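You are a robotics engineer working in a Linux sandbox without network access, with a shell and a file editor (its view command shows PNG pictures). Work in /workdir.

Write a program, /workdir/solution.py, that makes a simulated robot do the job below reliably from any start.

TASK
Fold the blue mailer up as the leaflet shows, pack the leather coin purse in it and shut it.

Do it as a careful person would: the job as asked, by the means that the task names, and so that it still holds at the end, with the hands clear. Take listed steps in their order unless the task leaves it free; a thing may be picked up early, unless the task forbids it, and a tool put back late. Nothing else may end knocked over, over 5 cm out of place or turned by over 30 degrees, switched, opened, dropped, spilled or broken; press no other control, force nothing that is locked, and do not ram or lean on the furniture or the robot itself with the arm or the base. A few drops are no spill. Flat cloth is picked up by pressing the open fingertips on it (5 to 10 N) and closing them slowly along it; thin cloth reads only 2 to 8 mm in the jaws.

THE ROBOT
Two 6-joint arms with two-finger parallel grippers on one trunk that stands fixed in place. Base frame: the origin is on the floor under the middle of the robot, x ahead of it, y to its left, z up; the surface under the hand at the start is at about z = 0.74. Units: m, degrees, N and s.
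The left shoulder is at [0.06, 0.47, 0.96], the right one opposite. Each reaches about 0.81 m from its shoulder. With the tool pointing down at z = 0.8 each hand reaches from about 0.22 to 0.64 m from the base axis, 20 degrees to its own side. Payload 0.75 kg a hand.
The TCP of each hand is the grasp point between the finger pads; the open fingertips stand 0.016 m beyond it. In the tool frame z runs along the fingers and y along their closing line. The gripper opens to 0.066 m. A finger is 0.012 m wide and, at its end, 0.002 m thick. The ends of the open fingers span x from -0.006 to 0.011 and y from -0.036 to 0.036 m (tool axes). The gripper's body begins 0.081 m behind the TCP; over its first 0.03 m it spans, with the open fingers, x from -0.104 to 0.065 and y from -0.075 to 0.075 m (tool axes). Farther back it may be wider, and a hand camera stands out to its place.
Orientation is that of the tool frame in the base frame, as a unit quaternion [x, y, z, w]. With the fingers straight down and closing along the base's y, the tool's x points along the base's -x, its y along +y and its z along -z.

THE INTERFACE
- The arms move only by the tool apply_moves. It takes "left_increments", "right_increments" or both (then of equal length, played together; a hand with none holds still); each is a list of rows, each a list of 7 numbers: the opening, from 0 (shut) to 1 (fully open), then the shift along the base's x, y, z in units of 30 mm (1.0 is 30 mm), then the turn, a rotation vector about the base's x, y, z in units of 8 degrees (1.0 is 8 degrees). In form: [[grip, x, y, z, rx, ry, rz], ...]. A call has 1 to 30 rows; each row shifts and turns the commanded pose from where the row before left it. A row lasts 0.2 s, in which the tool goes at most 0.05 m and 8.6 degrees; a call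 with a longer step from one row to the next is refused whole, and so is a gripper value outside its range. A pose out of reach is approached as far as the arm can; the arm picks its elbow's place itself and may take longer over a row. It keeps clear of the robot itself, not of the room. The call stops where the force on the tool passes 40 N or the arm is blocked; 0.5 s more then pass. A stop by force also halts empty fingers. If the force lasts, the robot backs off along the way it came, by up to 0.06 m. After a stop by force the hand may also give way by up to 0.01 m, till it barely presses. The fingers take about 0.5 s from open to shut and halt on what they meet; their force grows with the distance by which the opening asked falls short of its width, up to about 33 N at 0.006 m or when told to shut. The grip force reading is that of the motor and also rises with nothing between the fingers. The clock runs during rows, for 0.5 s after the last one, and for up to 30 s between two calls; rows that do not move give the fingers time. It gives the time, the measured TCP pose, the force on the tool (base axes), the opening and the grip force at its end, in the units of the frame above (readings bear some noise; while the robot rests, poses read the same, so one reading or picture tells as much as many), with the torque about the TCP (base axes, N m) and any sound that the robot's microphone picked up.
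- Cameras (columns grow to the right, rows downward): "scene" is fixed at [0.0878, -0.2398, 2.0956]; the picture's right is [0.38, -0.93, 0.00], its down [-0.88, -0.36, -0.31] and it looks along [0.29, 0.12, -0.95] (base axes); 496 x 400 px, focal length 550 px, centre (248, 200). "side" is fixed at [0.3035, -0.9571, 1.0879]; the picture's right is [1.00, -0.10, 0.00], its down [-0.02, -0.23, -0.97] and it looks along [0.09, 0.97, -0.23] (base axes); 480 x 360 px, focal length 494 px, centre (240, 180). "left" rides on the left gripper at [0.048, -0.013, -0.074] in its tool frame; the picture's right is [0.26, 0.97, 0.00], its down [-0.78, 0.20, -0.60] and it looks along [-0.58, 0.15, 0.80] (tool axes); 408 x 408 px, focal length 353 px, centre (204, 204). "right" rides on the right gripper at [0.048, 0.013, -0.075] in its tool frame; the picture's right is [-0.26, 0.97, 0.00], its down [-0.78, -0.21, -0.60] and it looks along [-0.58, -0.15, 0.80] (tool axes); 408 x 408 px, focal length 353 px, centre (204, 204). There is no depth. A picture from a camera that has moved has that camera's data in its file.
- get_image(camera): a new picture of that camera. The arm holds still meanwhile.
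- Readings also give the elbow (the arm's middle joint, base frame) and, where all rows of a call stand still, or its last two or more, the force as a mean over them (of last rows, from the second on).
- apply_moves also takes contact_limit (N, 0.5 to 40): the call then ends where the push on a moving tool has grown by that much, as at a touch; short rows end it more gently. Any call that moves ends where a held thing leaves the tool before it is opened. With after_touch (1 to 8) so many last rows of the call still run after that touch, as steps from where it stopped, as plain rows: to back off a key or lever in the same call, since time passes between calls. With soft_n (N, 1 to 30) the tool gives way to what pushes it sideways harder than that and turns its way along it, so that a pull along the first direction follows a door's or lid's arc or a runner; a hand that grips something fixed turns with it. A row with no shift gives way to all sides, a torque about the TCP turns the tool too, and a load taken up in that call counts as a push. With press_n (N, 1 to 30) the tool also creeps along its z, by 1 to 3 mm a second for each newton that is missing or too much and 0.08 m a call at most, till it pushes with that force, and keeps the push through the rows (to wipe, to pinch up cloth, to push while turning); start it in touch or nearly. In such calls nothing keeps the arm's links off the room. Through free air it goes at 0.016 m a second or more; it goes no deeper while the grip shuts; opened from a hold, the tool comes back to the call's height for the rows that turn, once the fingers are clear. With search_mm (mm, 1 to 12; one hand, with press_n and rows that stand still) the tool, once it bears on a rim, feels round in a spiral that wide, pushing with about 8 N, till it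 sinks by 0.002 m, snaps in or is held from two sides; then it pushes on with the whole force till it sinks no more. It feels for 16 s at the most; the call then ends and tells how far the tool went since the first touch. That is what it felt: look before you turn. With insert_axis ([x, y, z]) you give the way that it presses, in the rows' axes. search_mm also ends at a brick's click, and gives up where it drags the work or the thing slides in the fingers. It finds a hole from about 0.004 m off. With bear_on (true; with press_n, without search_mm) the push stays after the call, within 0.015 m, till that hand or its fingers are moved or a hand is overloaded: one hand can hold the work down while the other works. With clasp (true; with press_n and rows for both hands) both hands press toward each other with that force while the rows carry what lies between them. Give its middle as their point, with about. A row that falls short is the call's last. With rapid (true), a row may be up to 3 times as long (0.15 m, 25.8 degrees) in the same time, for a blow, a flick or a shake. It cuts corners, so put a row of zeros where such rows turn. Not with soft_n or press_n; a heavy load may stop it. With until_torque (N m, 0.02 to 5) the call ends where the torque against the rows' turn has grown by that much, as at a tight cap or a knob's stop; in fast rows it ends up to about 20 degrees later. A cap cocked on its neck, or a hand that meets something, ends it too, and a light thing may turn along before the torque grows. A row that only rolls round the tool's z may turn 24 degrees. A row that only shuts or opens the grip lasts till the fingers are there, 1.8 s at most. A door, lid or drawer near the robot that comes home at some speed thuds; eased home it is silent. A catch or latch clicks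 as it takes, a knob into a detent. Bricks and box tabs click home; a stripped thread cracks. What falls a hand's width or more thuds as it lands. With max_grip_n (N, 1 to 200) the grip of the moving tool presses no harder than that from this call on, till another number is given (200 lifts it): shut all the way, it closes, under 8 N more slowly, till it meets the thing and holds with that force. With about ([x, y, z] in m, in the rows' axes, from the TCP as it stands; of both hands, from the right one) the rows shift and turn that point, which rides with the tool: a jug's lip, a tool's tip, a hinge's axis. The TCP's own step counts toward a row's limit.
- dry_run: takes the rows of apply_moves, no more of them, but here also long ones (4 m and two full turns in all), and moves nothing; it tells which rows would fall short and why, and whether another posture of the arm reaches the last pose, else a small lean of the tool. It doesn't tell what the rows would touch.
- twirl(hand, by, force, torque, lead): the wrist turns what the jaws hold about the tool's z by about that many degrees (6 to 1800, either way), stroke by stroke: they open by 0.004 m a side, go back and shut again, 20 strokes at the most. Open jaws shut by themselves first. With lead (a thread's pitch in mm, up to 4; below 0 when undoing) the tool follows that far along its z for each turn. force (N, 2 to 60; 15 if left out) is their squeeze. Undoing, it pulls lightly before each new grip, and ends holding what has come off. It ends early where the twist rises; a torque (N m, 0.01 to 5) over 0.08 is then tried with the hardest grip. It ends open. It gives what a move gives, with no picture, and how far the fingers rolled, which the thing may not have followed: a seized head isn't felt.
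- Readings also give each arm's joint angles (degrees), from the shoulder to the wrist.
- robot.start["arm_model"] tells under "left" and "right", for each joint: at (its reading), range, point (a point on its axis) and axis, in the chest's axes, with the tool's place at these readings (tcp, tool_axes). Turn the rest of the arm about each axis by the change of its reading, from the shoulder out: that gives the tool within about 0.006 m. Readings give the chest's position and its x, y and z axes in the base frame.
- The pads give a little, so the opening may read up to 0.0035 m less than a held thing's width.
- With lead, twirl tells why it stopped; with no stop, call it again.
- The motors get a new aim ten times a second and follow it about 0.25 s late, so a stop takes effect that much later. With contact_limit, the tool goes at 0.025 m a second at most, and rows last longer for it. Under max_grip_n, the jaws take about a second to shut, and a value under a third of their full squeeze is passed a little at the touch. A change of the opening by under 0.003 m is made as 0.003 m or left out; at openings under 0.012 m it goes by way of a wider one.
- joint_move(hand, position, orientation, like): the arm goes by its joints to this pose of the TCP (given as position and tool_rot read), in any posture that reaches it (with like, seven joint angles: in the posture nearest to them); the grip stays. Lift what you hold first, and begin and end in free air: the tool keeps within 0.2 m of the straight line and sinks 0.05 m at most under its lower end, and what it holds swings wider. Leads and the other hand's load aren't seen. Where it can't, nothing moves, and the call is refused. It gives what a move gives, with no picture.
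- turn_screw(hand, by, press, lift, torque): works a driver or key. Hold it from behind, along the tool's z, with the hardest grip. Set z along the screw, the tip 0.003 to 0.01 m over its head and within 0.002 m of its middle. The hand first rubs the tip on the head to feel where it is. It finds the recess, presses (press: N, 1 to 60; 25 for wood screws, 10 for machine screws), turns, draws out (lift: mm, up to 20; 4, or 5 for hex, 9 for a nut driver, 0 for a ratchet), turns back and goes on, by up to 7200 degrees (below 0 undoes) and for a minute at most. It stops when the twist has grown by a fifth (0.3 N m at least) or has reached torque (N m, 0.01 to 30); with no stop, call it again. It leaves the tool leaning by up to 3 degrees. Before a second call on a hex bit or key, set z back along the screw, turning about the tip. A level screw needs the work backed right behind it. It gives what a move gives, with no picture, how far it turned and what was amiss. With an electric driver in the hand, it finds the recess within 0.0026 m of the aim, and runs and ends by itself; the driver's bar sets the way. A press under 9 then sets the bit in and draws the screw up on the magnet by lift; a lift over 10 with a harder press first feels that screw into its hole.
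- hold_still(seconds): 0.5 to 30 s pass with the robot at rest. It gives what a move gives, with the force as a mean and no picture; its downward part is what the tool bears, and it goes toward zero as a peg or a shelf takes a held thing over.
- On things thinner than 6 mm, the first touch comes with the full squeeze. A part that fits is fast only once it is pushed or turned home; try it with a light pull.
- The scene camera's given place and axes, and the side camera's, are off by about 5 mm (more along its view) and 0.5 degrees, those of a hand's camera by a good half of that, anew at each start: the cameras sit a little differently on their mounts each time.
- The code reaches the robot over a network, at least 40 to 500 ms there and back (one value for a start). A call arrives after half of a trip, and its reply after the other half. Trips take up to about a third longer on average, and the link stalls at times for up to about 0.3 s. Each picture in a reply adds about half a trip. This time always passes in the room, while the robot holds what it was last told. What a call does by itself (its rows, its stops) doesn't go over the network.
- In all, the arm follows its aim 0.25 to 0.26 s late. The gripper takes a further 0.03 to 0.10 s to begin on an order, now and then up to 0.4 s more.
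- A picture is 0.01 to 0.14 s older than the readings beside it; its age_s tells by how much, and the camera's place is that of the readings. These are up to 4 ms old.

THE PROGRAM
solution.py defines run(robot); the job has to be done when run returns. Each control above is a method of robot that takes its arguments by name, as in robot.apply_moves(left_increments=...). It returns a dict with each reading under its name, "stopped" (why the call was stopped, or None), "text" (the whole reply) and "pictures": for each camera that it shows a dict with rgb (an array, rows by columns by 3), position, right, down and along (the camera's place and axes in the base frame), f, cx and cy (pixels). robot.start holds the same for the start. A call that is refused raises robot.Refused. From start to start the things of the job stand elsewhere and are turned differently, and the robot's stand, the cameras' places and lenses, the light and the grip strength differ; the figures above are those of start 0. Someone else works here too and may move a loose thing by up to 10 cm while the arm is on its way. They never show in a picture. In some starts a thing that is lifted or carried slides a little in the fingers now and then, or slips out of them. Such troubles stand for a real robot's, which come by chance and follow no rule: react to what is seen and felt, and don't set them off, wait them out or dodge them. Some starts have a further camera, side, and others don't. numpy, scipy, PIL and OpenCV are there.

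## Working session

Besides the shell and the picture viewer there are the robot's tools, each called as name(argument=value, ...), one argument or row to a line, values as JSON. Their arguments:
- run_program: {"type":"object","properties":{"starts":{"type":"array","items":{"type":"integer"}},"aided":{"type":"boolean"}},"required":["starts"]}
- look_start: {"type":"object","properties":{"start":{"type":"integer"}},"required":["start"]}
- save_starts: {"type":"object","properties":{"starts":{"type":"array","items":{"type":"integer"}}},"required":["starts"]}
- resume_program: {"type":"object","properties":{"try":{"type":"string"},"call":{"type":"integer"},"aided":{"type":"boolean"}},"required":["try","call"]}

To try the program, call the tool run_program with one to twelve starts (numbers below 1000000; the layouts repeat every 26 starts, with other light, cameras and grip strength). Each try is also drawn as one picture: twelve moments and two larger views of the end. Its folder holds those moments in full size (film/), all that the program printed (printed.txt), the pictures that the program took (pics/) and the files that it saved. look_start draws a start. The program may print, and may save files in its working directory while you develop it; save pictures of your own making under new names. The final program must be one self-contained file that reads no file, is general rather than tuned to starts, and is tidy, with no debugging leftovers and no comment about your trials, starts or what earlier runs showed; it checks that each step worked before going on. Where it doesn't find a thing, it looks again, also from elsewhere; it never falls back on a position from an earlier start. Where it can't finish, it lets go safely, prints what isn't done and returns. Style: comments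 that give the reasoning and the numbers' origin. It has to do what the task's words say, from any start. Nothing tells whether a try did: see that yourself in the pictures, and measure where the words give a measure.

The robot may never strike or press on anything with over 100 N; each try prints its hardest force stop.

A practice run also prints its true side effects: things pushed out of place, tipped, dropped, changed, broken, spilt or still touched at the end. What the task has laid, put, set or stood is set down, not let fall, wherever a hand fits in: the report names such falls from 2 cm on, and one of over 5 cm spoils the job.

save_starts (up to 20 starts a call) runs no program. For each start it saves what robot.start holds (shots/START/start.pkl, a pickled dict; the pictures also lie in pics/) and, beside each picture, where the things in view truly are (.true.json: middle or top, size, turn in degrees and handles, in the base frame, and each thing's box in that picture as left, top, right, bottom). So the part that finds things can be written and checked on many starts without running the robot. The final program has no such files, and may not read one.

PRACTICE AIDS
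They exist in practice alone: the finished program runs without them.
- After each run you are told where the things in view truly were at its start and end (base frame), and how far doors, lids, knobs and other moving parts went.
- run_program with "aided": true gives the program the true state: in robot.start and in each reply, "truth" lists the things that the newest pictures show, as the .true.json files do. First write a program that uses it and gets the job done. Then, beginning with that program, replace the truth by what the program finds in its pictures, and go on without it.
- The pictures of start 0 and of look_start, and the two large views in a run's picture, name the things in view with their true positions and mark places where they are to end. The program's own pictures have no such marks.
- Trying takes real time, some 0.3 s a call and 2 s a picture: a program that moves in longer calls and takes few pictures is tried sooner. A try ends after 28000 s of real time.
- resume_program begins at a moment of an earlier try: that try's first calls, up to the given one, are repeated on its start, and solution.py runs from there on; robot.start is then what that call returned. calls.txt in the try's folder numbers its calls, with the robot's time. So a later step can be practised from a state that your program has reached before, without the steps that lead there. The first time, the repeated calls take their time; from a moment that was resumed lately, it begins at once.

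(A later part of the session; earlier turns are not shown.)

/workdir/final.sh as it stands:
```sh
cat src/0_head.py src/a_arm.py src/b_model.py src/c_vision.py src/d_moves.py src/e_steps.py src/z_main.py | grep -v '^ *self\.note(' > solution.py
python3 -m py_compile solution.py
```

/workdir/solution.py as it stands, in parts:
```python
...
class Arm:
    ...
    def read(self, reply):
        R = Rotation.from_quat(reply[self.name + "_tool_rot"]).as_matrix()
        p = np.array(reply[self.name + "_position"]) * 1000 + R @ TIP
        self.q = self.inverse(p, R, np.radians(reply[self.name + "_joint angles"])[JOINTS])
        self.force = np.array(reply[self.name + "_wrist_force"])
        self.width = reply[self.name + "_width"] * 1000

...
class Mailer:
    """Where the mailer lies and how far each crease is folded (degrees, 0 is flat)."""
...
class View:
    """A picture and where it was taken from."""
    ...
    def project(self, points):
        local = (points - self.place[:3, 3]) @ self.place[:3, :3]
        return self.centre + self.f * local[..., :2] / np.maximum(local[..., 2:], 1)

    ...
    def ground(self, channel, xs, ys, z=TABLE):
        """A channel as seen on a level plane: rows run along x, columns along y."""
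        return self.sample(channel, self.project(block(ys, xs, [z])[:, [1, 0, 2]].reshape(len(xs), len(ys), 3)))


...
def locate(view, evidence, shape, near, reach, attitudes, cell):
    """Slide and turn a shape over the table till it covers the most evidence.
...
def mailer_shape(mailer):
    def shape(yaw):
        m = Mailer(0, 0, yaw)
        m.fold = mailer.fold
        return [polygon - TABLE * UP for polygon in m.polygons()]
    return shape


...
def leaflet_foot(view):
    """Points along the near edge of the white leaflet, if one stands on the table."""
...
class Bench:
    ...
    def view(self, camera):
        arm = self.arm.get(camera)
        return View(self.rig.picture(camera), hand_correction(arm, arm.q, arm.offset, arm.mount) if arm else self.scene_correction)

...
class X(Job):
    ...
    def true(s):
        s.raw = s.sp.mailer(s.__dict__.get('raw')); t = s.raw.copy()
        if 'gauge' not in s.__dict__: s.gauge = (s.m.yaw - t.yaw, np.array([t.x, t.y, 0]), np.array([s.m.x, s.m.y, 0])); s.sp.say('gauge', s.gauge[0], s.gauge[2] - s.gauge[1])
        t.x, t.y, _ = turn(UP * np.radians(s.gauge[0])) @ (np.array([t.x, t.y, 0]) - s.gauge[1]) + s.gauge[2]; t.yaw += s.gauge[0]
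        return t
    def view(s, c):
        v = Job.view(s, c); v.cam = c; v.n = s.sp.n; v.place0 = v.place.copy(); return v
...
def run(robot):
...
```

```bash
cd /workdir && cat tj.py | head -40; python3 tj.py 069_start15 283-296 RO RT RI 2>&1 | cut -c1-220; grep -h -c 'passed its limit' runs/069_*/out.txt runs/064_*/out.txt; grep -h 'passed its limit' -B2 runs/064_*/out.txt | cut -c1-200 | head -30
```

```text
import sys,pickle,numpy as np
exec(open('/workdir/solution.py').read().split('RESCUE = True')[0])
L=load_log(sys.argv[1]); a,b=map(int,sys.argv[2].split('-'))
for n,name,kw,r in L[1:]:
    if a<=n<=b:
        t={short(t['name']):t for t in r.get('truth',[])}
        s=' '.join(f"{k}={t[k]['now']:.0f}" for k in sys.argv[3:] if k in t)
        print(n,name,*[f"{h[0]}{len(kw.get(h+'_increments',[]))}"+str(np.round(np.array(r[h+'_position'])*1000-(0,0,740)))+str(np.round(Rotation.from_quat(r[h+'_tool_rot']).as_matrix()[:,2],2)) for h in HANDS if h+'_position' in r and h+'_increments' in kw],kw.get('camera',''),s, np.round(np.array(t['base']['centre'][:2])*1000) if 'base' in t else '')
283 get_image right  [411.   3.]
284 apply_moves r24[ 387. -159.   50.][-0.   0.1 -1. ]   [411.   3.]
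285 apply_moves r3[ 385. -160.   32.][-0.   0.1 -1. ]   [411.   3.]
286 apply_moves r5[ 386. -160.   22.][-0.   0.1 -1. ]   [411.   3.]
287 apply_moves r9[ 387. -153.   22.][-0.   0.1 -1. ]   [411.   4.]
288 apply_moves r16[ 384. -124.   80.][-0.   0.1 -1. ]   [411.   5.]
289 apply_moves r3[ 385. -156.   48.][-0.   0.1 -1. ]   [411.   5.]
290 apply_moves r2[ 387. -156.   75.][-0.   0.1 -1. ]   [411.   5.]
291 apply_moves r1[ 384. -161.   50.][-0.   0.1 -1. ]   [411.   5.]
292 apply_moves r3[ 384. -164.   30.][-0.   0.1 -1. ]   [411.   5.]
293 apply_moves r6[ 384. -164.   22.][-0.   0.1 -1. ]   [411.   5.]
294 apply_moves r9[ 386. -163.   21.][-0.   0.1 -1. ]   [411.   5.]
295 apply_moves l3[349.  37.  41.][-0.  -0.7 -0.7]   [411.   5.]
296 apply_moves l8[348.  90.  91.][-0.  -0.7 -0.7]   [411.   5.]
2
0
0
0
0
0
0
0
0
0
0
2
0
0
6
0
0
345 TEXT ['stopped in row 2 (right hand): the held thing left the tool; the commanded pose is now the measured one']
346 low r at [ 76.1 -14.7  14.3] err [-0.9 -0.7 -0.7] F [-9.  6.  2.] w21.0 RI=60 | 408 -1 -89.2 
349 TEXT ['heard: click', 'stopped in row 5 (right hand): the force on the tool passed its limit at 40 N (the readings are from after the stop); the commanded pose is now the measured one']
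349 MISHAP the move was stopped in row 5 (right hand): the force on the tool passed its limit at 40 N (the readings are from after the stop); the commanded pose is now the measured one 
--
345 down l at [-62.9 -16.6  50.5] err [ 7.6  1.4 23. ] F [-18. -17.  25.] w34.0 LBE=146 LFE=120 LI=58 LO=93 LT=47 | 404 -6 -89.5 
346 down l at [-64.2 -16.4  48.6] err [ 9.8  1.6 25.1] F [-19. -17.  25.] w27.0 LBE=159 LFE=122 | 405 -7 -89.3 
347 TEXT ['stopped in row 2 (left hand): the force on the tool passed its limit at 40 N (the readings are from after the stop); the commanded pose is now the measured one']
347 MISHAP the move was stopped in row 2 (left hand): the force on the tool passed its limit at 40 N (the readings are from after the stop); the commanded pose is now the measured one 
--
367 down l at [-63.2 -16.7  50.6] err [ 7.3  1.3 23.1] F [-20. -16.  25.] w34.0 LBE=155 LFE=112 LO=93 | 396 -14 -88.7 
368 down l at [-64.6 -16.4  48.8] err [ 9.4  1.6 25.3] F [-18. -17.  26.] w27.0 LBE=160 LFE=116 | 398 -16 -88.7 
369 TEXT ['stopped in row 2 (left hand): the force on the tool passed its limit at 40 N (the readings are from after the stop); the commanded pose is now the measured one']
369 MISHAP the move was stopped in row 2 (left hand): the force on the tool passed its limit at 40 N (the readings are from after the stop); the commanded pose is now the measured one 
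--
389 down l at [-64.  -16.7  50.6] err [ 6.5  1.3 23.1] F [-24. -17.  27.] w34.6 LBE=136 LFE=100 | 393 -23 -88.2 
390 down l at [-64.5 -16.5  48.9] err [ 9.5  1.5 25.4] F [-19. -15.  25.] w27.5 LBE=154 LFE=106 LO=93 | 394 -25 -88.3 
391 TEXT ['stopped in row 2 (left hand): the force on the tool passed its limit at 40 N (the readings are from after the stop); the commanded pose is now the measured one']
391 MISHAP the move was stopped in row 2 (left hand): the force on the tool passed its limit at 40 N (the readings are from after the stop); the commanded pose is now the measured one 
```

```bash
cd /workdir && cat > fr.py <<'E'
import sys,pickle,numpy as np
np.set_printoptions(suppress=True,precision=1,linewidth=200)
def load(name):
    L=[]
    with open(name,'rb') as f:
        while True:
            try: L.append(pickle.load(f))
            except EOFError: return L
L=load('runs/'+sys.argv[1]+'/log.pkl'); a,b=map(int,sys.argv[2].split('-')); h=sys.argv[3]
for n,name,kw,r in L[1:]:
    if a<=n<=b and h+'_increments' in kw:
        rows=np.array(kw[h+'_increments'])
        print(n,'pos',np.array(r[h+'_position'])*1000-(0,0,740),'F',r[h+'_wrist_force'],'sum',rows[:,1:4].sum(0)*30,'rows',(rows[:4,1:4]*30).round(1).tolist() if len(sys.argv)>4 else '')
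E
python3 fr.py 069_start15 284-294 right 1; echo; python3 fr.py 069_start15 311-322 right 1; grep -i -E 'hardest|force stop' runs/069_start15/*.txt | head
```

```text
284 pos [ 387.2 -159.4   50.2] F [-7.5, -7.7, 3.2] sum [ -17.8   83.8 -135.9] rows [[-0.4, 3.7, -20.6], [-0.9, 3.7, -5.0], [-0.9, 3.7, -5.0], [-0.8, 3.6, -5.0]]
285 pos [ 385.4 -160.2   32. ] F [-1.7, -2.4, 3.0] sum [ -4.8  -3.7 -20.8] rows [[0.1, -0.0, -5.7], [-4.9, -3.6, -9.4], [0.0, -0.1, -5.7]]
286 pos [ 385.8 -160.5   21.6] F [-3.9, -5.2, 13.0] sum [  0.3  -0.2 -13.5] rows [[0.1, -0.1, -2.7], [0.0, 0.0, -2.7], [0.1, -0.0, -2.7], [0.0, -0.1, -2.7]]
287 pos [ 386.8 -153.4   22.3] F [-9.2, -15.8, 5.7] sum [ 0.9 20.3 10.1] rows [[-3.3, 15.6, 1.4], [-0.0, -0.0, -0.0], [1.0, 1.0, 1.9], [0.9, 1.1, 1.9]]
288 pos [ 384.3 -124.4   79.7] F [0.4, -2.6, -6.9] sum [ 1.  23.9 72.5] rows [[5.6, 2.8, 19.8], [-0.2, 0.0, 1.5], [-0.3, 0.0, 3.0], [-0.3, 0.2, 3.0]]
289 pos [ 384.6 -156.    47.8] F [2.0, 2.7, 3.3] sum [ -0.5 -41.5 -52.3] rows [[-0.6, -12.2, -13.0], [-4.1, -10.8, -30.4], [4.2, -18.5, -8.9]]
290 pos [ 387.1 -156.2   75.1] F [-0.7, -1.5, -6.9] sum [ 7.1  6.2 48. ] rows [[7.8, 6.5, 35.6], [-0.7, -0.3, 12.4]]
291 pos [ 383.5 -161.2   49.6] F [2.0, 2.7, 4.2] sum [ -7.1 -10.4 -45.4] rows [[-7.1, -10.4, -45.4]]
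292 pos [ 384.1 -163.6   30.5] F [-3.5, -2.8, 4.1] sum [  0.3  -0.3 -16.9] rows [[0.1, -0.1, -5.6], [0.1, -0.1, -5.7], [0.1, -0.1, -5.6]]
293 pos [ 384.4 -164.4   21.5] F [-12.3, -10.6, 17.2] sum [  0.2  -0.2 -16. ] rows [[-0.0, 0.0, -2.7], [0.0, -0.0, -2.6], [0.1, -0.1, -2.7], [0.0, -0.0, -2.7]]
294 pos [ 385.5 -163.2   21.4] F [3.8, 4.1, 4.7] sum [-0.9 22.4  9.9] rows [[-5.2, 17.7, 1.2], [-0.0, -0.0, 0.0], [1.0, 1.0, 1.9], [0.9, 1.1, 2.0]]

311 pos [ 387.2 -156.6   62.8] F [-7.4, -8.2, 3.6] sum [ -15.8   93.7 -101.6] rows [[1.1, 6.4, -4.1], [-0.8, 4.0, -4.2], [-0.9, 4.0, -4.2], [-0.9, 3.9, -4.3]]
312 pos [ 385.8 -157.2   46.5] F [2.6, 1.9, 4.2] sum [ -4.6  -3.6 -20.8] rows [[-4.4, -4.0, -9.6], [-0.3, 0.5, -5.6], [0.1, -0.1, -5.6]]
313 pos [ 385.6 -157.1   25.5] F [0.7, 1.0, 5.0] sum [  0.3  -0.3 -20. ] rows [[0.0, -0.0, -2.9], [0.1, -0.1, -2.8], [0.0, -0.0, -2.9], [0.1, -0.1, -2.8]]
314 pos [ 384.  -148.6   22.8] F [-10.6, -18.8, 5.4] sum [-0.2 20.3  4.6] rows [[-0.2, 20.3, 4.6], [-0.0, -0.0, -0.0], [-0.0, -0.0, -0.0], [-0.0, -0.0, -0.0]]
315 pos [ 383.3 -117.4   67.5] F [-9.2, -11.2, 2.1] sum [-1.8 23.9 41.2] rows [[5.9, 1.9, 19.3], [-0.2, 0.3, 1.5], [-0.3, 0.6, 2.8], [-0.3, 0.7, 2.9]]
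316 pos [ 389.9 -146.4   52.8] F [6.6, 6.5, -0.9] sum [  8.7 -34.6  -7.3] rows [[3.5, -8.9, 9.7], [-4.4, -12.1, -29.6], [9.6, -13.6, 12.6]]
317 pos [ 388.6 -149.1   71.8] F [3.5, 3.0, -6.7] sum [ 2.   1.8 28.8] rows [[2.7, 2.0, 16.3], [-0.7, -0.2, 12.5]]
318 pos [ 386.3 -157.2   62.1] F [1.1, 2.0, 3.6] sum [ -7.3 -13.  -30.9] rows [[-7.3, -13.0, -30.9]]
319 pos [ 386.2 -157.7   44.4] F [-0.9, -0.7, 4.3] sum [  0.3  -0.2 -17. ] rows [[0.1, -0.1, -5.7], [0.1, -0.1, -5.6], [0.1, -0.0, -5.7]]
320 pos [ 386.5 -159.9   23.2] F [-2.3, -1.5, 5.1] sum [  0.3  -0.4 -19.9] rows [[0.0, -0.1, -2.8], [0.0, -0.0, -2.9], [0.1, -0.1, -2.8], [0.0, -0.0, -2.9]]
321 pos [ 386.4 -144.9   22.6] F [-8.3, -14.4, 6.1] sum [-0.6 23.4  3. ] rows [[-0.6, 23.4, 3.0], [-0.0, -0.0, -0.0], [-0.0, -0.0, -0.0], [-0.0, -0.0, -0.0]]
322 pos [ 383.5 -127.1   57.3] F [-0.7, -3.4, -7.5] sum [ 1.3 15.9 52.3] rows [[4.1, 1.6, 19.3], [0.2, -0.3, 1.3], [-0.3, 0.5, 2.9], [-0.3, 0.7, 2.9]]
```

```bash
cd /workdir && ls v | head -80; ls runs/069_start15; tail -30 runs/069_start15/printed.txt | cut -c1-300
```

```text
a.png
a.txt
avg.png
b.png
b.txt
c.png
d.png
fing.pkl
m.png
ov.png
tab.png
calls.txt
film
film.png
log.pkl
looks.pkl
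out.txt
pics
printed.txt
solution.py
state105.key
state105.pkl
state122.key
state122.pkl
state155.key
state155.pkl
state175.key
state175.pkl
state191.key
state191.pkl
state221.key
state221.pkl
state251.key
state251.pkl
state277.key
state277.pkl
state330.key
state330.pkl
state462.key
state462.pkl
state497.key
state497.pkl
state518.key
state518.pkl
state52.key
state52.pkl
state537.key
state537.pkl
state556.key
state556.pkl
state576.key
state576.pkl
state597.key
state597.pkl
state619.key
state619.pkl
state71.key
state71.pkl
While getting the right wall up: the move was stopped in row 3 (right hand): the force on the tool passed its limit at 40 N (the readings are from after the stop); the commanded pose is now the measured one
```

View /workdir/start0/pics/000_scene.png

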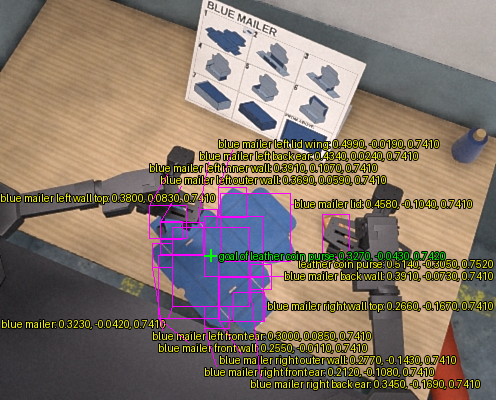

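```bash
cd /workdir && ls runs | head -20; ls runs/001*/pics runs/002*/pics pics | head -60
```

```text
003_start3
004_start17
004_start20
005_start17
006_start17
007_start17
008_start17
009_start17
010_start17
011_start17
012_start17
013_start17
014_start17
015_start17
016_start17
017_start17
017_start20
017_start9
018_start17
019_start17
pics:ls: cannot access 'runs/001*/pics': No such file or directory
ls: cannot access 'runs/002*/pics': No such file or directory
```

```bash
cd /workdir && ls runs/003_start3/pics runs/004_start17/pics | head -60; ls runs/069_start2/pics | head -50 | tr '\n' ' '
```

```text
runs/003_start3/pics:
000_left.json
000_left.png
000_right.json
000_right.png
000_scene.json
000_scene.png
000_side.json
000_side.png
016_left.json
016_left.png
018_left.json
018_left.png
021_left.json
021_left.png
022_side.json
022_side.png
024_left.json
024_left.png
026_left.json
026_left.png

runs/004_start17/pics:
000_left.json
000_left.png
000_right.json
000_right.png
000_scene.json
000_scene.png
000_side.json
000_side.png
003_left.json
003_left.png
006_left.json
006_left.png
008_left.json
008_left.png
011_left.json
011_left.png
013_left.json
013_left.png
016_left.json
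016_left.png
018_left.json
018_left.png
021_left.json
021_left.png
023_left.json
023_left.png
026_left.json
026_left.png
028_left.json
028_left.png
031_left.json
031_left.png
033_left.json
033_left.png
036_left.json
036_left.png
038_left.json
000_left.json 000_left.png 000_right.json 000_right.png 000_scene.json 000_scene.png 000_side.json 000_side.png 005_scene.json 005_scene.png 009_left.json 009_left.png 011_left.json 011_left.png 014_left.json 014_left.png 020_left.json 020_left.png 022_left.json 022_left.png 025_left.json 025_left.png 028_left.json 028_left.png 030_left.json 030_left.png 033_left.json 033_left.png 036_left.json 036_left.png 040_right.json 040_right.png 042_right.json 042_right.png 045_right.json 045_right.png 047_right.json 047_right.png 049_right.json 049_right.png 052_right.json 052_right.png 054_right.json 054_right.png 057_right.json 057_right.png 059_right.json 059_right.png 062_right.json 062_right.png 
```

```bash
cd /workdir && python3 - <<'E'
import glob,cv2,numpy as np
best=[]
for f in glob.glob('runs/00[345]*/pics/*.png')+glob.glob('runs/069_start2/pics/0[0-6]*.png')+glob.glob('shots/*/pics/*.png'):
    im=cv2.imread(f).astype(int)
    w=((im.min(2)>190)&(im.max(2)-im.min(2)<35)).sum()
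    best.append((w,f))
best.sort(reverse=True)
print(best[:8])
ims=[cv2.resize(cv2.imread(f),(700,600),interpolation=cv2.INTER_CUBIC) for w,f in best[:4]]
cv2.imwrite('v/a.png',np.vstack([np.hstack(ims[:2]),np.hstack(ims[2:])]))
E
```

```text
[(np.int64(31880), 'runs/003_start3/pics/024_left.png'), (np.int64(29491), 'runs/003_start3/pics/026_left.png'), (np.int64(25034), 'shots/5/pics/000_left.png'), (np.int64(24639), 'shots/7/pics/000_left.png'), (np.int64(23797), 'shots/0/pics/000_side.png'), (np.int64(23016), 'shots/1/pics/000_side.png'), (np.int64(22499), 'shots/24/pics/000_right.png'), (np.int64(22296), 'shots/8/pics/000_left.png')]
```

View /workdir/v/a.png

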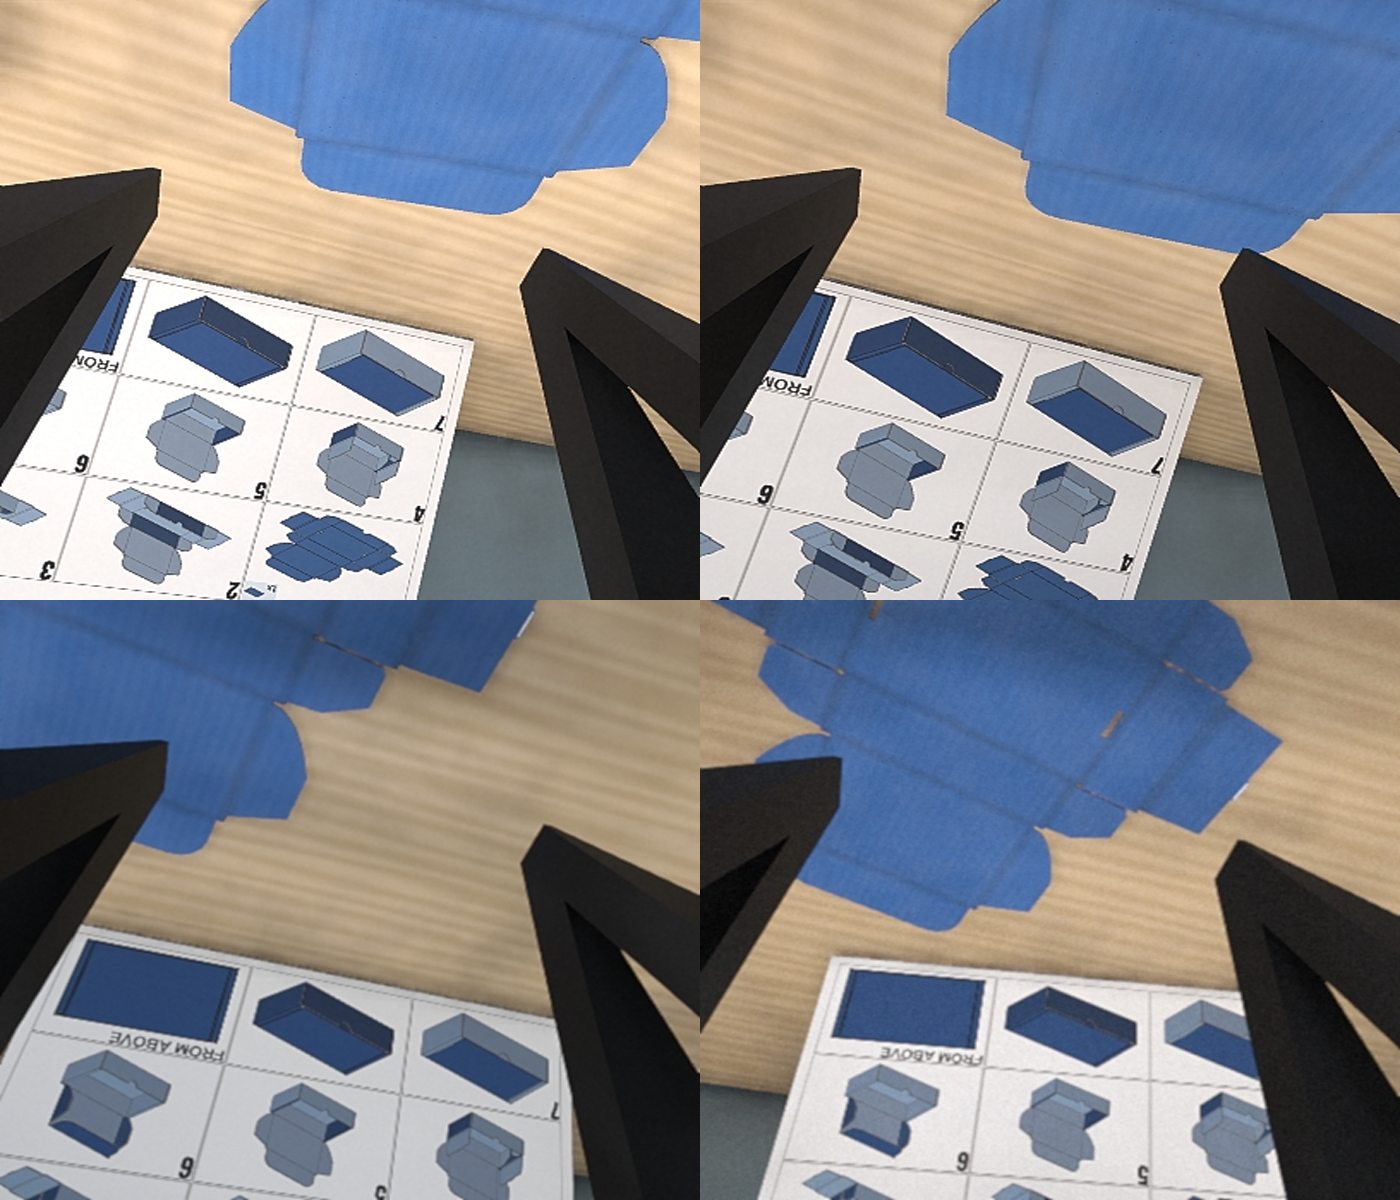

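```bash
cd /workdir && grep -h gauged runs/069_*/out.txt runs/064_*/out.txt | cut -c1-150; python3 - <<'E'
import json,glob
zs=set()
for f in glob.glob('shots/*/pics/000_scene.true.json')+glob.glob('shots/*/*scene.true.json'):
    d=json.load(open(f)); 
    for t in (d if isinstance(d,list) else d.get('things',d)):
        if t['name']=='blue mailer': zs.add(t['centre'][2])
print(zs)
E
cp -r src bak/src_pre_tidy; sh final.sh; cp solution.py bak/final_pre_tidy.py; awk 'length>120' solution.py | wc -l; wc -l solution.py; python3 -m pyflakes solution.py 2>&1 | head
```

```text
47 gauged 19 [1.8 1.6 0.9 1.2 1.3 0.7 0.6 0.9 0.7 1.3 1.2 1.  0.9 0.8 1.5 1.  0.5 1.  0.6] 
49 gauged 19 [1.2 1.  1.1 1.1 0.9 1.1 1.7 1.1 1.2 1.4 1.1 0.7 1.1 0.9 0.8 1.  0.6 1.2 0.8] 
52 gauged 20 [1.1 1.4 1.8 1.3 1.2 1.1 1.  0.7 1.2 1.1 0.9 0.7 0.5 0.7 0.7 0.7 0.6 0.8 0.7 0.9] 
50 gauged 18 [0.6 0.8 0.6 0.8 0.7 0.9 1.4 0.7 1.4 0.6 0.6 0.9 0.9 0.6 1.4 1.  0.8 0.8] 
52 gauged 20 [1.2 1.7 1.4 0.9 1.1 1.3 1.5 0.7 0.8 0.9 0.9 0.8 1.  0.9 0.9 0.6 0.6 0.6 0.7 1.1] 
51 gauged 20 [1.1 1.4 0.5 1.3 1.3 1.1 1.3 0.6 0.9 1.6 1.  0.5 0.8 0.6 0.7 0.7 0.5 1.1 1.  0.7] 
50 gauged 20 [0.8 0.9 0.8 0.7 0.9 1.  1.  0.5 0.5 0.6 1.  1.3 0.5 0.8 0.5 0.9 1.  1.  0.9 0.9] 
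47 gauged 20 [1.8 1.1 1.  0.9 1.  1.1 0.6 1.  1.4 1.  1.4 1.1 1.1 0.8 1.1 1.1 1.2 0.4 0.5 1. ] 
49 gauged 20 [0.6 0.9 2.  1.4 1.2 1.6 0.8 1.3 1.6 1.6 1.9 0.5 0.8 0.9 0.6 0.6 1.4 0.9 0.9 0.8] 
52 gauged 20 [0.6 0.8 1.  1.2 0.9 1.6 1.1 1.3 1.5 0.9 0.7 0.4 0.9 1.  0.7 1.  0.7 0.7 0.9 0.5] 
52 gauged 19 [0.8 2.4 0.6 0.9 1.2 1.7 0.5 0.7 0.9 2.7 0.8 1.7 1.2 0.8 1.9 1.8 1.1 1.8 0.7] 
47 gauged 20 [1.2 1.  0.7 1.  0.6 1.3 0.9 1.  0.8 0.9 0.7 1.  1.  1.  0.7 1.1 0.7 0.7 1.3 2. ] 
50 gauged 20 [0.6 0.8 0.6 1.4 1.1 0.9 1.  1.9 1.2 1.3 0.7 0.4 0.8 0.7 1.7 1.1 1.3 0.7 1.3 0.9] 
50 gauged 18 [0.6 0.8 0.7 0.7 0.7 1.1 1.4 0.6 1.5 0.6 0.7 0.9 1.  0.7 1.4 0.9 0.8 0.9] 
49 gauged 20 [0.6 0.9 2.2 1.2 1.2 1.6 0.8 1.3 1.6 1.6 2.  0.5 0.8 0.9 0.6 0.6 1.4 0.7 0.9 0.9] 
51 gauged 19 [1.2 0.7 1.1 1.5 1.1 1.2 1.5 1.7 1.3 1.2 1.  0.8 1.  1.2 0.7 0.4 0.4 0.9 0.3] 
48 gauged 20 [1.1 0.6 0.6 1.  0.9 0.7 1.  1.1 1.  0.9 1.1 1.3 1.2 1.2 1.  0.8 1.  1.2 1.1 0.7] 
{0.741}
52
1635 solution.py
python3.13: No module named pyflakes
```

save_starts(
  starts=[1040,1041,1042,1043,1044,1045,1046,1047,1048,1049,1050,1051,1052,1053,1054,1055,1056,1057,1058,1059],
)

```text
shots/1040: start.pkl, pics/000_scene.true.json, pics/000_right.true.json, pics/000_left.true.json, pics/000_side.true.json
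shots/1041: start.pkl, pics/000_scene.true.json, pics/000_right.true.json, pics/000_left.true.json, pics/000_side.true.json
shots/1042: start.pkl, pics/000_scene.true.json, pics/000_right.true.json, pics/000_left.true.json, pics/000_side.true.json
shots/1043: start.pkl, pics/000_scene.true.json, pics/000_right.true.json, pics/000_left.true.json, pics/000_side.true.json
shots/1044: start.pkl, pics/000_scene.true.json, pics/000_right.true.json, pics/000_left.true.json, pics/000_side.true.json
shots/1045: start.pkl, pics/000_scene.true.json, pics/000_right.true.json, pics/000_left.true.json, pics/000_side.true.json
shots/1046: start.pkl, pics/000_scene.true.json, pics/000_right.true.json, pics/000_left.true.json, pics/000_side.true.json
shots/1047: start.pkl, pics/000_scene.true.json, pics/000_right.true.json, pics/000_left.true.json, pics/000_side.true.json
shots/1048: start.pkl, pics/000_scene.true.json, pics/000_right.true.json, pics/000_left.true.json, pics/000_side.true.json
shots/1049: start.pkl, pics/000_scene.true.json, pics/000_right.true.json, pics/000_left.true.json, pics/000_side.true.json
shots/1050: start.pkl, pics/000_scene.true.json, pics/000_right.true.json, pics/000_left.true.json, pics/000_side.true.json
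shots/1051: start.pkl, pics/000_scene.true.json, pics/000_right.true.json, pics/000_left.true.json, pics/000_side.true.json
shots/1052: start.pkl, pics/000_scene.true.json, pics/000_right.true.json, pics/000_left.true.json, pics/000_side.true.json
shots/1053: start.pkl, pics/000_scene.true.json, pics/000_right.true.json, pics/000_left.true.json, pics/000_side.true.json
shots/1054: start.pkl, pics/000_scene.true.json, pics/000_right.true.json, pics/000_left.true.json, pics/000_side.true.json
shots/1055: start.pkl, pics/000_scene.true.json, pics/000_right.true.json, pics/000_left.true.json, pics/000_side.true.json
shots/1056: start.pkl, pics/000_scene.true.json, pics/000_right.true.json, pics/000_left.true.json, pics/000_side.true.json
shots/1057: start.pkl, pics/000_scene.true.json, pics/000_right.true.json, pics/000_left.true.json, pics/000_side.true.json
shots/1058: start.pkl, pics/000_scene.true.json, pics/000_right.true.json, pics/000_left.true.json, pics/000_side.true.json
shots/1059: start.pkl, pics/000_scene.true.json, pics/000_right.true.json, pics/000_left.true.json, pics/000_side.true.json
```

save_starts(
  starts=[1060,1061,1062,1063,1064,1065,1066,1067,1068,1069,1070,1071,1072,1073,1074,1075,1076,1077,1078,1079],
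)

```text
shots/1060: start.pkl, pics/000_scene.true.json, pics/000_right.true.json, pics/000_left.true.json, pics/000_side.true.json
shots/1061: start.pkl, pics/000_scene.true.json, pics/000_right.true.json, pics/000_left.true.json, pics/000_side.true.json
shots/1062: start.pkl, pics/000_scene.true.json, pics/000_right.true.json, pics/000_left.true.json, pics/000_side.true.json
shots/1063: start.pkl, pics/000_scene.true.json, pics/000_right.true.json, pics/000_left.true.json, pics/000_side.true.json
shots/1064: start.pkl, pics/000_scene.true.json, pics/000_right.true.json, pics/000_left.true.json, pics/000_side.true.json
shots/1065: start.pkl, pics/000_scene.true.json, pics/000_right.true.json, pics/000_left.true.json, pics/000_side.true.json
shots/1066: start.pkl, pics/000_scene.true.json, pics/000_right.true.json, pics/000_left.true.json, pics/000_side.true.json
shots/1067: start.pkl, pics/000_scene.true.json, pics/000_right.true.json, pics/000_left.true.json, pics/000_side.true.json
shots/1068: start.pkl, pics/000_scene.true.json, pics/000_right.true.json, pics/000_left.true.json, pics/000_side.true.json
shots/1069: start.pkl, pics/000_scene.true.json, pics/000_right.true.json, pics/000_left.true.json, pics/000_side.true.json
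shots/1070: start.pkl, pics/000_scene.true.json, pics/000_right.true.json, pics/000_left.true.json, pics/000_side.true.json
shots/1071: start.pkl, pics/000_scene.true.json, pics/000_right.true.json, pics/000_left.true.json, pics/000_side.true.json
shots/1072: start.pkl, pics/000_scene.true.json, pics/000_right.true.json, pics/000_left.true.json, pics/000_side.true.json
shots/1073: start.pkl, pics/000_scene.true.json, pics/000_right.true.json, pics/000_left.true.json, pics/000_side.true.json
shots/1074: start.pkl, pics/000_scene.true.json, pics/000_right.true.json, pics/000_left.true.json, pics/000_side.true.json
shots/1075: start.pkl, pics/000_scene.true.json, pics/000_right.true.json, pics/000_left.true.json, pics/000_side.true.json
shots/1076: start.pkl, pics/000_scene.true.json, pics/000_right.true.json, pics/000_left.true.json, pics/000_side.true.json
shots/1077: start.pkl, pics/000_scene.true.json, pics/000_right.true.json, pics/000_left.true.json, pics/000_side.true.json
shots/1078: start.pkl, pics/000_scene.true.json, pics/000_right.true.json, pics/000_left.true.json, pics/000_side.true.json
shots/1079: start.pkl, pics/000_scene.true.json, pics/000_right.true.json, pics/000_left.true.json, pics/000_side.true.json
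```

save_starts(
  starts=[1080,1081,1082,1083,1084,1085,1086,1087,1088,1089,1090,1091,1092,1093,1094,1095,1096,1097,1098,1099],
)

```text
shots/1080: start.pkl, pics/000_scene.true.json, pics/000_right.true.json, pics/000_left.true.json, pics/000_side.true.json
shots/1081: start.pkl, pics/000_scene.true.json, pics/000_right.true.json, pics/000_left.true.json, pics/000_side.true.json
shots/1082: start.pkl, pics/000_scene.true.json, pics/000_right.true.json, pics/000_left.true.json, pics/000_side.true.json
shots/1083: start.pkl, pics/000_scene.true.json, pics/000_right.true.json, pics/000_left.true.json, pics/000_side.true.json
shots/1084: start.pkl, pics/000_scene.true.json, pics/000_right.true.json, pics/000_left.true.json, pics/000_side.true.json
shots/1085: start.pkl, pics/000_scene.true.json, pics/000_right.true.json, pics/000_left.true.json, pics/000_side.true.json
shots/1086: start.pkl, pics/000_scene.true.json, pics/000_right.true.json, pics/000_left.true.json, pics/000_side.true.json
shots/1087: start.pkl, pics/000_scene.true.json, pics/000_right.true.json, pics/000_left.true.json, pics/000_side.true.json
shots/1088: start.pkl, pics/000_scene.true.json, pics/000_right.true.json, pics/000_left.true.json, pics/000_side.true.json
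shots/1089: start.pkl, pics/000_scene.true.json, pics/000_right.true.json, pics/000_left.true.json, pics/000_side.true.json
shots/1090: start.pkl, pics/000_scene.true.json, pics/000_right.true.json, pics/000_left.true.json, pics/000_side.true.json
shots/1091: start.pkl, pics/000_scene.true.json, pics/000_right.true.json, pics/000_left.true.json, pics/000_side.true.json
shots/1092: start.pkl, pics/000_scene.true.json, pics/000_right.true.json, pics/000_left.true.json, pics/000_side.true.json
shots/1093: start.pkl, pics/000_scene.true.json, pics/000_right.true.json, pics/000_left.true.json, pics/000_side.true.json
shots/1094: start.pkl, pics/000_scene.true.json, pics/000_right.true.json, pics/000_left.true.json, pics/000_side.true.json
shots/1095: start.pkl, pics/000_scene.true.json, pics/000_right.true.json, pics/000_left.true.json, pics/000_side.true.json
shots/1096: start.pkl, pics/000_scene.true.json, pics/000_right.true.json, pics/000_left.true.json, pics/000_side.true.json
shots/1097: start.pkl, pics/000_scene.true.json, pics/000_right.true.json, pics/000_left.true.json, pics/000_side.true.json
shots/1098: start.pkl, pics/000_scene.true.json, pics/000_right.true.json, pics/000_left.true.json, pics/000_side.true.json
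shots/1099: start.pkl, pics/000_scene.true.json, pics/000_right.true.json, pics/000_left.true.json, pics/000_side.true.json
```

```bash
cd /workdir && cat > pc.py <<'E'
import sys,pickle,json,glob,numpy as np
exec(open('/workdir/solution.py').read().split('\ndef run(')[0])
np.set_printoptions(suppress=True,precision=1,linewidth=200)
for s in range(int(sys.argv[1]),int(sys.argv[2])):
    try: st=pickle.load(open(f'shots/{s}/start.pkl','rb'))
    except FileNotFoundError: continue
    T={t['name']:t for c in ('side','left','right','scene') for f in glob.glob(f'shots/{s}/pics/000_{c}.true.json') for t in json.load(open(f))}
    v=View(st['pictures']['scene'],np.eye(4))
    x,y,yaw,share=locate(v,v.card,mailer_shape(Mailer(0,0,0)),np.array([380.,0]),330,np.arange(-270,90,5),5)
    b=T['blue mailer']; e=np.array([x,y])-np.array(b['centre'][:2])*1000
    px,py,(pyaw,_),ps=locate(v,v.orange,purse_shape,np.array([460.,-130]),330,product(range(-180,0,6),[0]),3)
    p=T.get('leather coin purse'); pe=np.array([px,py])-np.array(p['centre'][:2])*1000 if p else None
    lf=leaflet_foot(v)
    red,green,blue=cv2.split(v.rgb); tint=v.blue/(blue+red+20); wood=(tint<-0.05)&(red>70)
    print(s,s%26,'blank',e,'%.0f %.2f'%((yaw-b['yaw']+180)%360-180,share),'| purse',pe,'%.2f'%ps,'| leaf',len(lf),lf[:,0].min() if len(lf) else '','| wood %.2f card %.2f z %.3f'%(np.median(tint[wood]),np.median(v.tint[v.card>0]),b['centre'][2]))
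E
python3 pc.py 1040 1100
```

```text
Traceback (most recent call last):
  File "/workdir/pc.py", line 7, in <module>
    T={t['name']:t for c in ('side','left','right','scene') for f in glob.glob(f'shots/{s}/pics/000_{c}.true.json') for t in json.load(open(f))}
       ~^^^^^^^^
TypeError: string indices must be integers, not 'str'
```

```bash
cd /workdir && sed -i "s/for t in json.load(open(f))}/for t in json.load(open(f))['things']}/" pc.py && python3 pc.py 1040 1100
```

```text
1040 0 blank [2. 2.] 0 0.72 | purse [2. 1.] 0.83 | leaf 93 695.0 | wood -0.16 card 0.35 z 0.741
1041 1 blank [ 4. -2.] -2 0.79 | purse [ 1. -1.] 0.08 | leaf 105 585.0 | wood -0.22 card 0.34 z 0.741
1042 2 blank [ 2. 12.] -1 0.77 | purse [0. 9.] 0.93 | leaf 94 570.0 | wood -0.23 card 0.35 z 0.741
1043 3 blank [-16.   0.] 2 0.92 | purse [-13.   0.] 0.90 | leaf 92 815.0 | wood -0.13 card 0.35 z 0.741
1044 4 blank [-14.  -2.] 1 0.88 | purse [-11.  -2.] 0.92 | leaf 107 535.0 | wood -0.17 card 0.35 z 0.741
1045 5 blank [10.  0.] -1 0.87 | purse [ 8. -4.] 0.84 | leaf 107 630.0 | wood -0.18 card 0.34 z 0.741
1046 6 blank [ 8. -3.] -1 0.88 | purse [ 7. -3.] 0.52 | leaf 109 595.0 | wood -0.13 card 0.34 z 0.741
1047 7 blank [ -7. -10.] 1 0.86 | purse [-12.  -7.] 0.77 | leaf 103 555.0 | wood -0.18 card 0.35 z 0.741
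1048 8 blank [-6.  3.] -2 0.80 | purse [315. 110.] 0.00 | leaf 111 500.0 | wood -0.19 card 0.34 z 0.741
1049 9 blank [-4.  4.] -1 0.85 | purse [ 0. -1.] 0.61 | leaf 107 665.0 | wood -0.18 card 0.35 z 0.741
1050 10 blank [  1. -11.] -1 0.73 | purse [-2. -9.] 0.78 | leaf 102 645.0 | wood -0.20 card 0.35 z 0.741
1051 11 blank [11. -5.] 1 0.89 | purse [32.  7.] 0.33 | leaf 98 770.0 | wood -0.19 card 0.34 z 0.741
1052 12 blank [-2.  4.] 2 0.82 | purse [-3.  3.] 0.95 | leaf 104 630.0 | wood -0.18 card 0.35 z 0.741
1053 13 blank [  7. -10.] -2 0.85 | purse [  7. -15.] 0.80 | leaf 95 635.0 | wood -0.16 card 0.35 z 0.741
1054 14 blank [ -1. -10.] 0 0.82 | purse [  2. -10.] 0.91 | leaf 101 675.0 | wood -0.13 card 0.34 z 0.741
1055 15 blank [ 5. -6.] 0 0.63 | purse [  2. -47.] 0.01 | leaf 112 565.0 | wood -0.14 card 0.34 z 0.741
1056 16 blank [ 3. -5.] 1 0.73 | purse [ 4. -5.] 0.24 | leaf 99 625.0 | wood -0.23 card 0.34 z 0.741
1057 17 blank [-11.  -9.] 2 0.69 | purse [ -9. -11.] 0.87 | leaf 103 685.0 | wood -0.25 card 0.33 z 0.741
1058 18 blank [-8.  2.] -1 0.89 | purse [-5.  5.] 0.59 | leaf 111 595.0 | wood -0.15 card 0.34 z 0.741
1059 19 blank [ 1. 13.] -3 0.90 | purse [-3. 12.] 0.58 | leaf 99 570.0 | wood -0.14 card 0.34 z 0.741
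1060 20 blank [-3.  7.] -1 0.84 | purse [1. 8.] 0.86 | leaf 113 635.0 | wood -0.19 card 0.35 z 0.741
1061 21 blank [ 8. 10.] 0 0.88 | purse [6. 4.] 0.20 | leaf 103 695.0 | wood -0.18 card 0.35 z 0.741
1062 22 blank [1. 4.] 0 0.89 | purse [3. 2.] 0.90 | leaf 100 655.0 | wood -0.16 card 0.35 z 0.741
1063 23 blank [ 2. -8.] -1 0.86 | purse [ -1. -17.] 0.74 | leaf 115 610.0 | wood -0.17 card 0.34 z 0.741
1064 24 blank [-14.  -7.] 3 0.83 | purse [-13.  -3.] 0.85 | leaf 104 520.0 | wood -0.17 card 0.35 z 0.741
1065 25 blank [-4.  1.] 0 0.88 | purse [-4.  3.] 0.82 | leaf 101 665.0 | wood -0.18 card 0.34 z 0.741
1066 0 blank [-3.  2.] 0 0.91 | purse [-4. -2.] 0.44 | leaf 98 690.0 | wood -0.21 card 0.35 z 0.741
1067 1 blank [-6.  3.] 3 0.82 | purse [-8.  8.] 0.08 | leaf 108 565.0 | wood -0.14 card 0.34 z 0.741
1068 2 blank [ -3. -13.] -1 0.82 | purse [ -3. -15.] 0.90 | leaf 100 565.0 | wood -0.20 card 0.35 z 0.741
1069 3 blank [-1.  0.] 2 0.84 | purse [-1.  3.] 0.90 | leaf 88 825.0 | wood -0.21 card 0.35 z 0.741
1070 4 blank [ -4. -12.] 1 0.85 | purse [ -5. -11.] 0.41 | leaf 111 540.0 | wood -0.17 card 0.35 z 0.741
1071 5 blank [-10.   5.] -1 0.82 | purse [-7.  5.] 0.85 | leaf 105 605.0 | wood -0.13 card 0.34 z 0.741
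1072 6 blank [-2.  7.] -1 0.81 | purse [1. 9.] 0.59 | leaf 109 585.0 | wood -0.21 card 0.35 z 0.741
1073 7 blank [ -2. -10.] 1 0.82 | purse [ -6. -10.] 0.91 | leaf 104 545.0 | wood -0.21 card 0.34 z 0.741
1074 8 blank [ 9. -2.] -2 0.79 | purse [  3. -10.] 0.83 | leaf 105 515.0 | wood -0.18 card 0.35 z 0.741
1075 9 blank [ 1. -1.] -1 0.75 | purse [ 0. -4.] 0.76 | leaf 107 670.0 | wood -0.21 card 0.34 z 0.741
1076 10 blank [1. 9.] -1 0.84 | purse [1. 3.] 0.59 | leaf 105 655.0 | wood -0.23 card 0.34 z 0.741
1077 11 blank [ 1. 10.] 1 0.87 | purse [ 2. 10.] 0.47 | leaf 96 755.0 | wood -0.16 card 0.35 z 0.741
1078 12 blank [ 8. -6.] 2 0.83 | purse [ 6. -3.] 0.56 | leaf 97 640.0 | wood -0.21 card 0.35 z 0.741
1079 13 blank [-8.  0.] -2 0.68 | purse [-2. -6.] 0.88 | leaf 93 620.0 | wood -0.17 card 0.35 z 0.741
1080 14 blank [9. 0.] 0 0.88 | purse [8. 2.] 0.84 | leaf 101 680.0 | wood -0.19 card 0.35 z 0.741
1081 15 blank [ 5. -5.] 0 0.85 | purse [ 2. -4.] 0.57 | leaf 112 610.0 | wood -0.20 card 0.34 z 0.741
1082 16 blank [8. 0.] 1 0.88 | purse [7. 4.] 0.02 | leaf 105 630.0 | wood -0.19 card 0.35 z 0.741
1083 17 blank [9. 1.] 2 0.88 | purse [12.  1.] 0.47 | leaf 97 710.0 | wood -0.14 card 0.35 z 0.741
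1084 18 blank [2. 2.] -1 0.89 | purse [1. 5.] 0.45 | leaf 110 595.0 | wood -0.19 card 0.35 z 0.741
1085 19 blank [ 1. -2.] 2 0.87 | purse [ -3. -36.] 0.11 | leaf 100 545.0 | wood -0.18 card 0.34 z 0.741
1086 20 blank [-3.  2.] -1 0.73 | purse [-5.  2.] 0.84 | leaf 103 630.0 | wood -0.16 card 0.34 z 0.741
1087 21 blank [-2.  0.] 0 0.81 | purse [ 3. -2.] 0.38 | leaf 108 685.0 | wood -0.18 card 0.34 z 0.741
1088 22 blank [ 1. -1.] 0 0.82 | purse [ 0. -1.] 0.20 | leaf 126 380.0 | wood -0.19 card 0.35 z 0.741
1089 23 blank [-3.  2.] -1 0.67 | purse [-4. -5.] 0.84 | leaf 117 610.0 | wood -0.16 card 0.34 z 0.741
1090 24 blank [11. -2.] -2 0.79 | purse [2. 0.] 0.51 | leaf 104 545.0 | wood -0.18 card 0.35 z 0.741
1091 25 blank [ 1. -9.] -1 0.81 | purse [ 2. -4.] 0.44 | leaf 101 670.0 | wood -0.21 card 0.36 z 0.741
1092 0 blank [2. 2.] 0 0.91 | purse [0. 1.] 0.88 | leaf 99 690.0 | wood -0.19 card 0.35 z 0.741
1093 1 blank [ 4. -2.] 3 0.70 | purse [4. 5.] 0.39 | leaf 121 380.0 | wood -0.12 card 0.34 z 0.741
1094 2 blank [-3. -8.] -1 0.75 | purse [-3. -9.] 0.84 | leaf 96 565.0 | wood -0.12 card 0.34 z 0.741
1095 3 blank [-11.  10.] 2 0.91 | purse [-7. 12.] 0.88 | leaf 92 820.0 | wood -0.19 card 0.35 z 0.741
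1096 4 blank [-9. -7.] 1 0.85 | purse [-11.  -4.] 0.58 | leaf 111 555.0 | wood -0.15 card 0.34 z 0.741
1097 5 blank [10. -5.] -1 0.89 | purse [ 8. -7.] 0.69 | leaf 108 630.0 | wood -0.22 card 0.35 z 0.741
1098 6 blank [-7. -3.] -1 0.83 | purse [-5.  0.] 0.28 | leaf 103 580.0 | wood -0.19 card 0.34 z 0.741
1099 7 blank [ -7. -10.] 1 0.85 | purse [ -9. -10.] 0.70 | leaf 103 545.0 | wood -0.17 card 0.35 z 0.741
```

```bash
cd /workdir && cat > lf.py <<'E'
import sys,pickle,json,glob,numpy as np
exec(open('/workdir/solution.py').read().split('\ndef run(')[0])
ims=[]
for s in sys.argv[1:]:
    st=pickle.load(open(f'shots/{s}/start.pkl','rb'))
    v=View(st['pictures']['scene'],np.eye(4)); im=np.ascontiguousarray(np.asarray(st['pictures']['scene']['rgb'])[...,::-1]).astype(np.uint8)
    for p in v.project(leaflet_foot(v)): cv2.circle(im,tuple(int(a) for a in p),1,(0,0,255),-1)
    cv2.putText(im,s,(5,20),0,0.7,(0,255,255),2); ims.append(im)
while len(ims)%3: ims.append(ims[0]*0)
cv2.imwrite('v/a.png',np.vstack([np.hstack(ims[k:k+3]) for k in range(0,len(ims),3)]))
E
python3 lf.py 1088 1093 1055 1081 1085 1048
```

```text
(no output)
```

View /workdir/v/a.png

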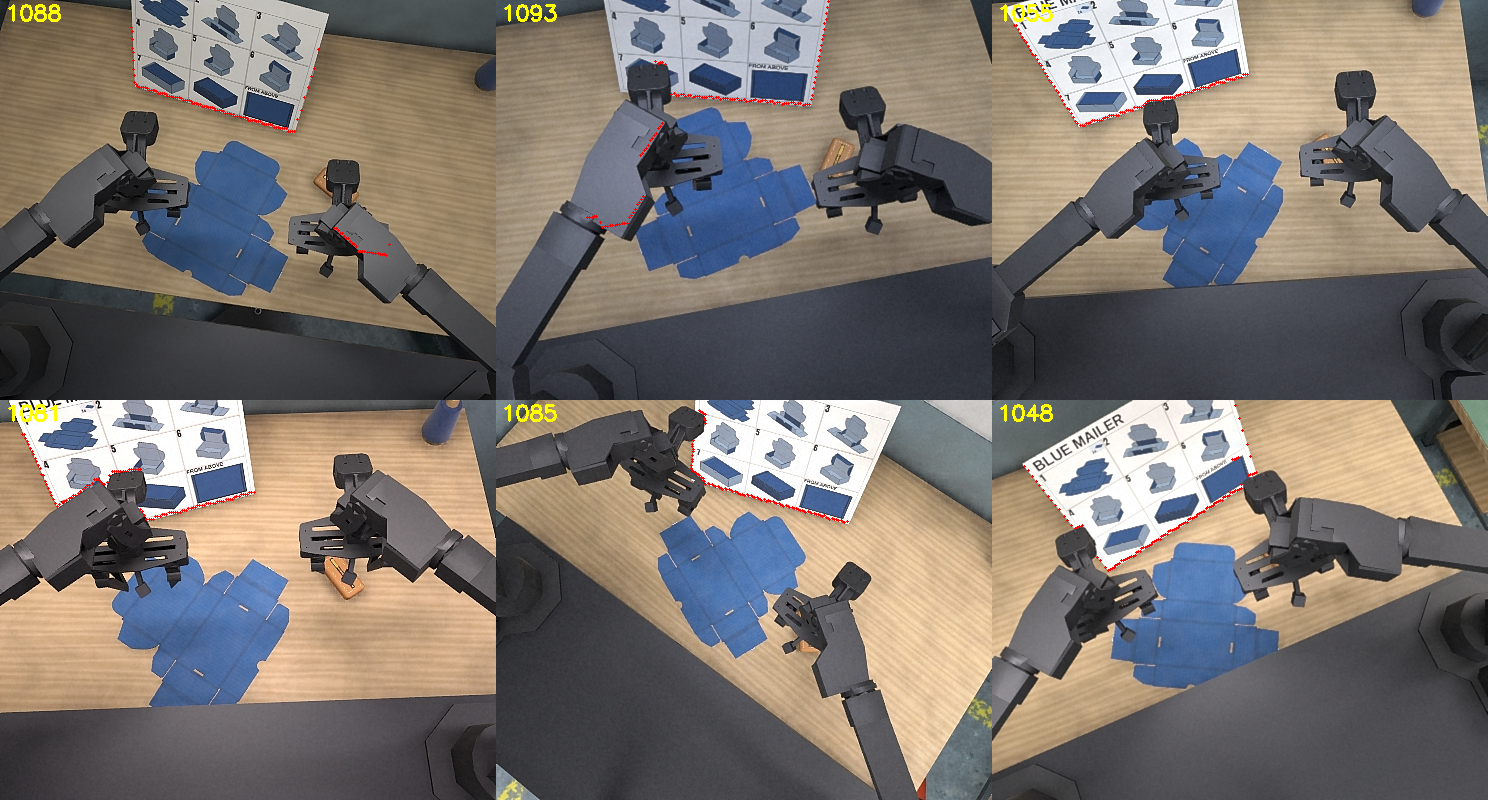

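```bash
cd /workdir && cat > lf2.py <<'E'
import sys,pickle,json,glob,numpy as np
exec(open('/workdir/solution.py').read().split('\ndef run(')[0])
np.set_printoptions(suppress=True,precision=2,linewidth=200)
A=[];B=[]
for f in sorted(glob.glob('shots/*/start.pkl')):
    st=pickle.load(open(f,'rb')); view=View(st['pictures']['scene'],np.eye(4))
    xs, ys = np.arange(380, 900, 5.0), np.arange(-450, 451, 5.0)
    wood=np.median(view.rgb[view.card < 0][:, 2])
    white = (np.abs(view.tint - 0.03) < 0.1) & (view.rgb[..., 2] > 1.12 * wood)
    white = cv2.morphologyEx((view.ground(white.astype(np.float32), xs, ys) > 0.5).astype(np.uint8), cv2.MORPH_CLOSE, np.ones((3, 3)))
    br=view.ground(np.ascontiguousarray(view.rgb[...,2]),xs,ys)/wood
    _, labels, stats, _ = cv2.connectedComponentsWithStats(white)
    o=np.argsort(-stats[1:,4])+1
    s=[(int(stats[k,4]),np.percentile(br[labels==k],[25,75]).round(2).tolist(),int(xs[stats[k,1]])) for k in o[:3] if stats[k,4]>120]
    A.append(s[0])
    if len(s)>1: print(f,s)
print(min(a[0] for a in A),np.percentile([a[1][0] for a in A],[0,10,50,100]),np.percentile([a[1][1] for a in A],[0,10,50,100]))
E
python3 lf2.py
```

```text
shots/1080/start.pkl [(3170, [1.45, 1.81], 680), (264, [1.13, 1.18], 380)]
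shots/1088/start.pkl [(3319, [1.4, 1.88], 650), (362, [1.16, 1.21], 380)]
shots/1093/start.pkl [(3774, [1.39, 1.78], 575), (1142, [1.18, 1.25], 380)]
shots/1099/start.pkl [(4966, [1.51, 1.9], 545), (155, [1.12, 1.17], 380)]
562 [1.28 1.35 1.41 1.68] [1.63 1.74 1.83 2.09]
```

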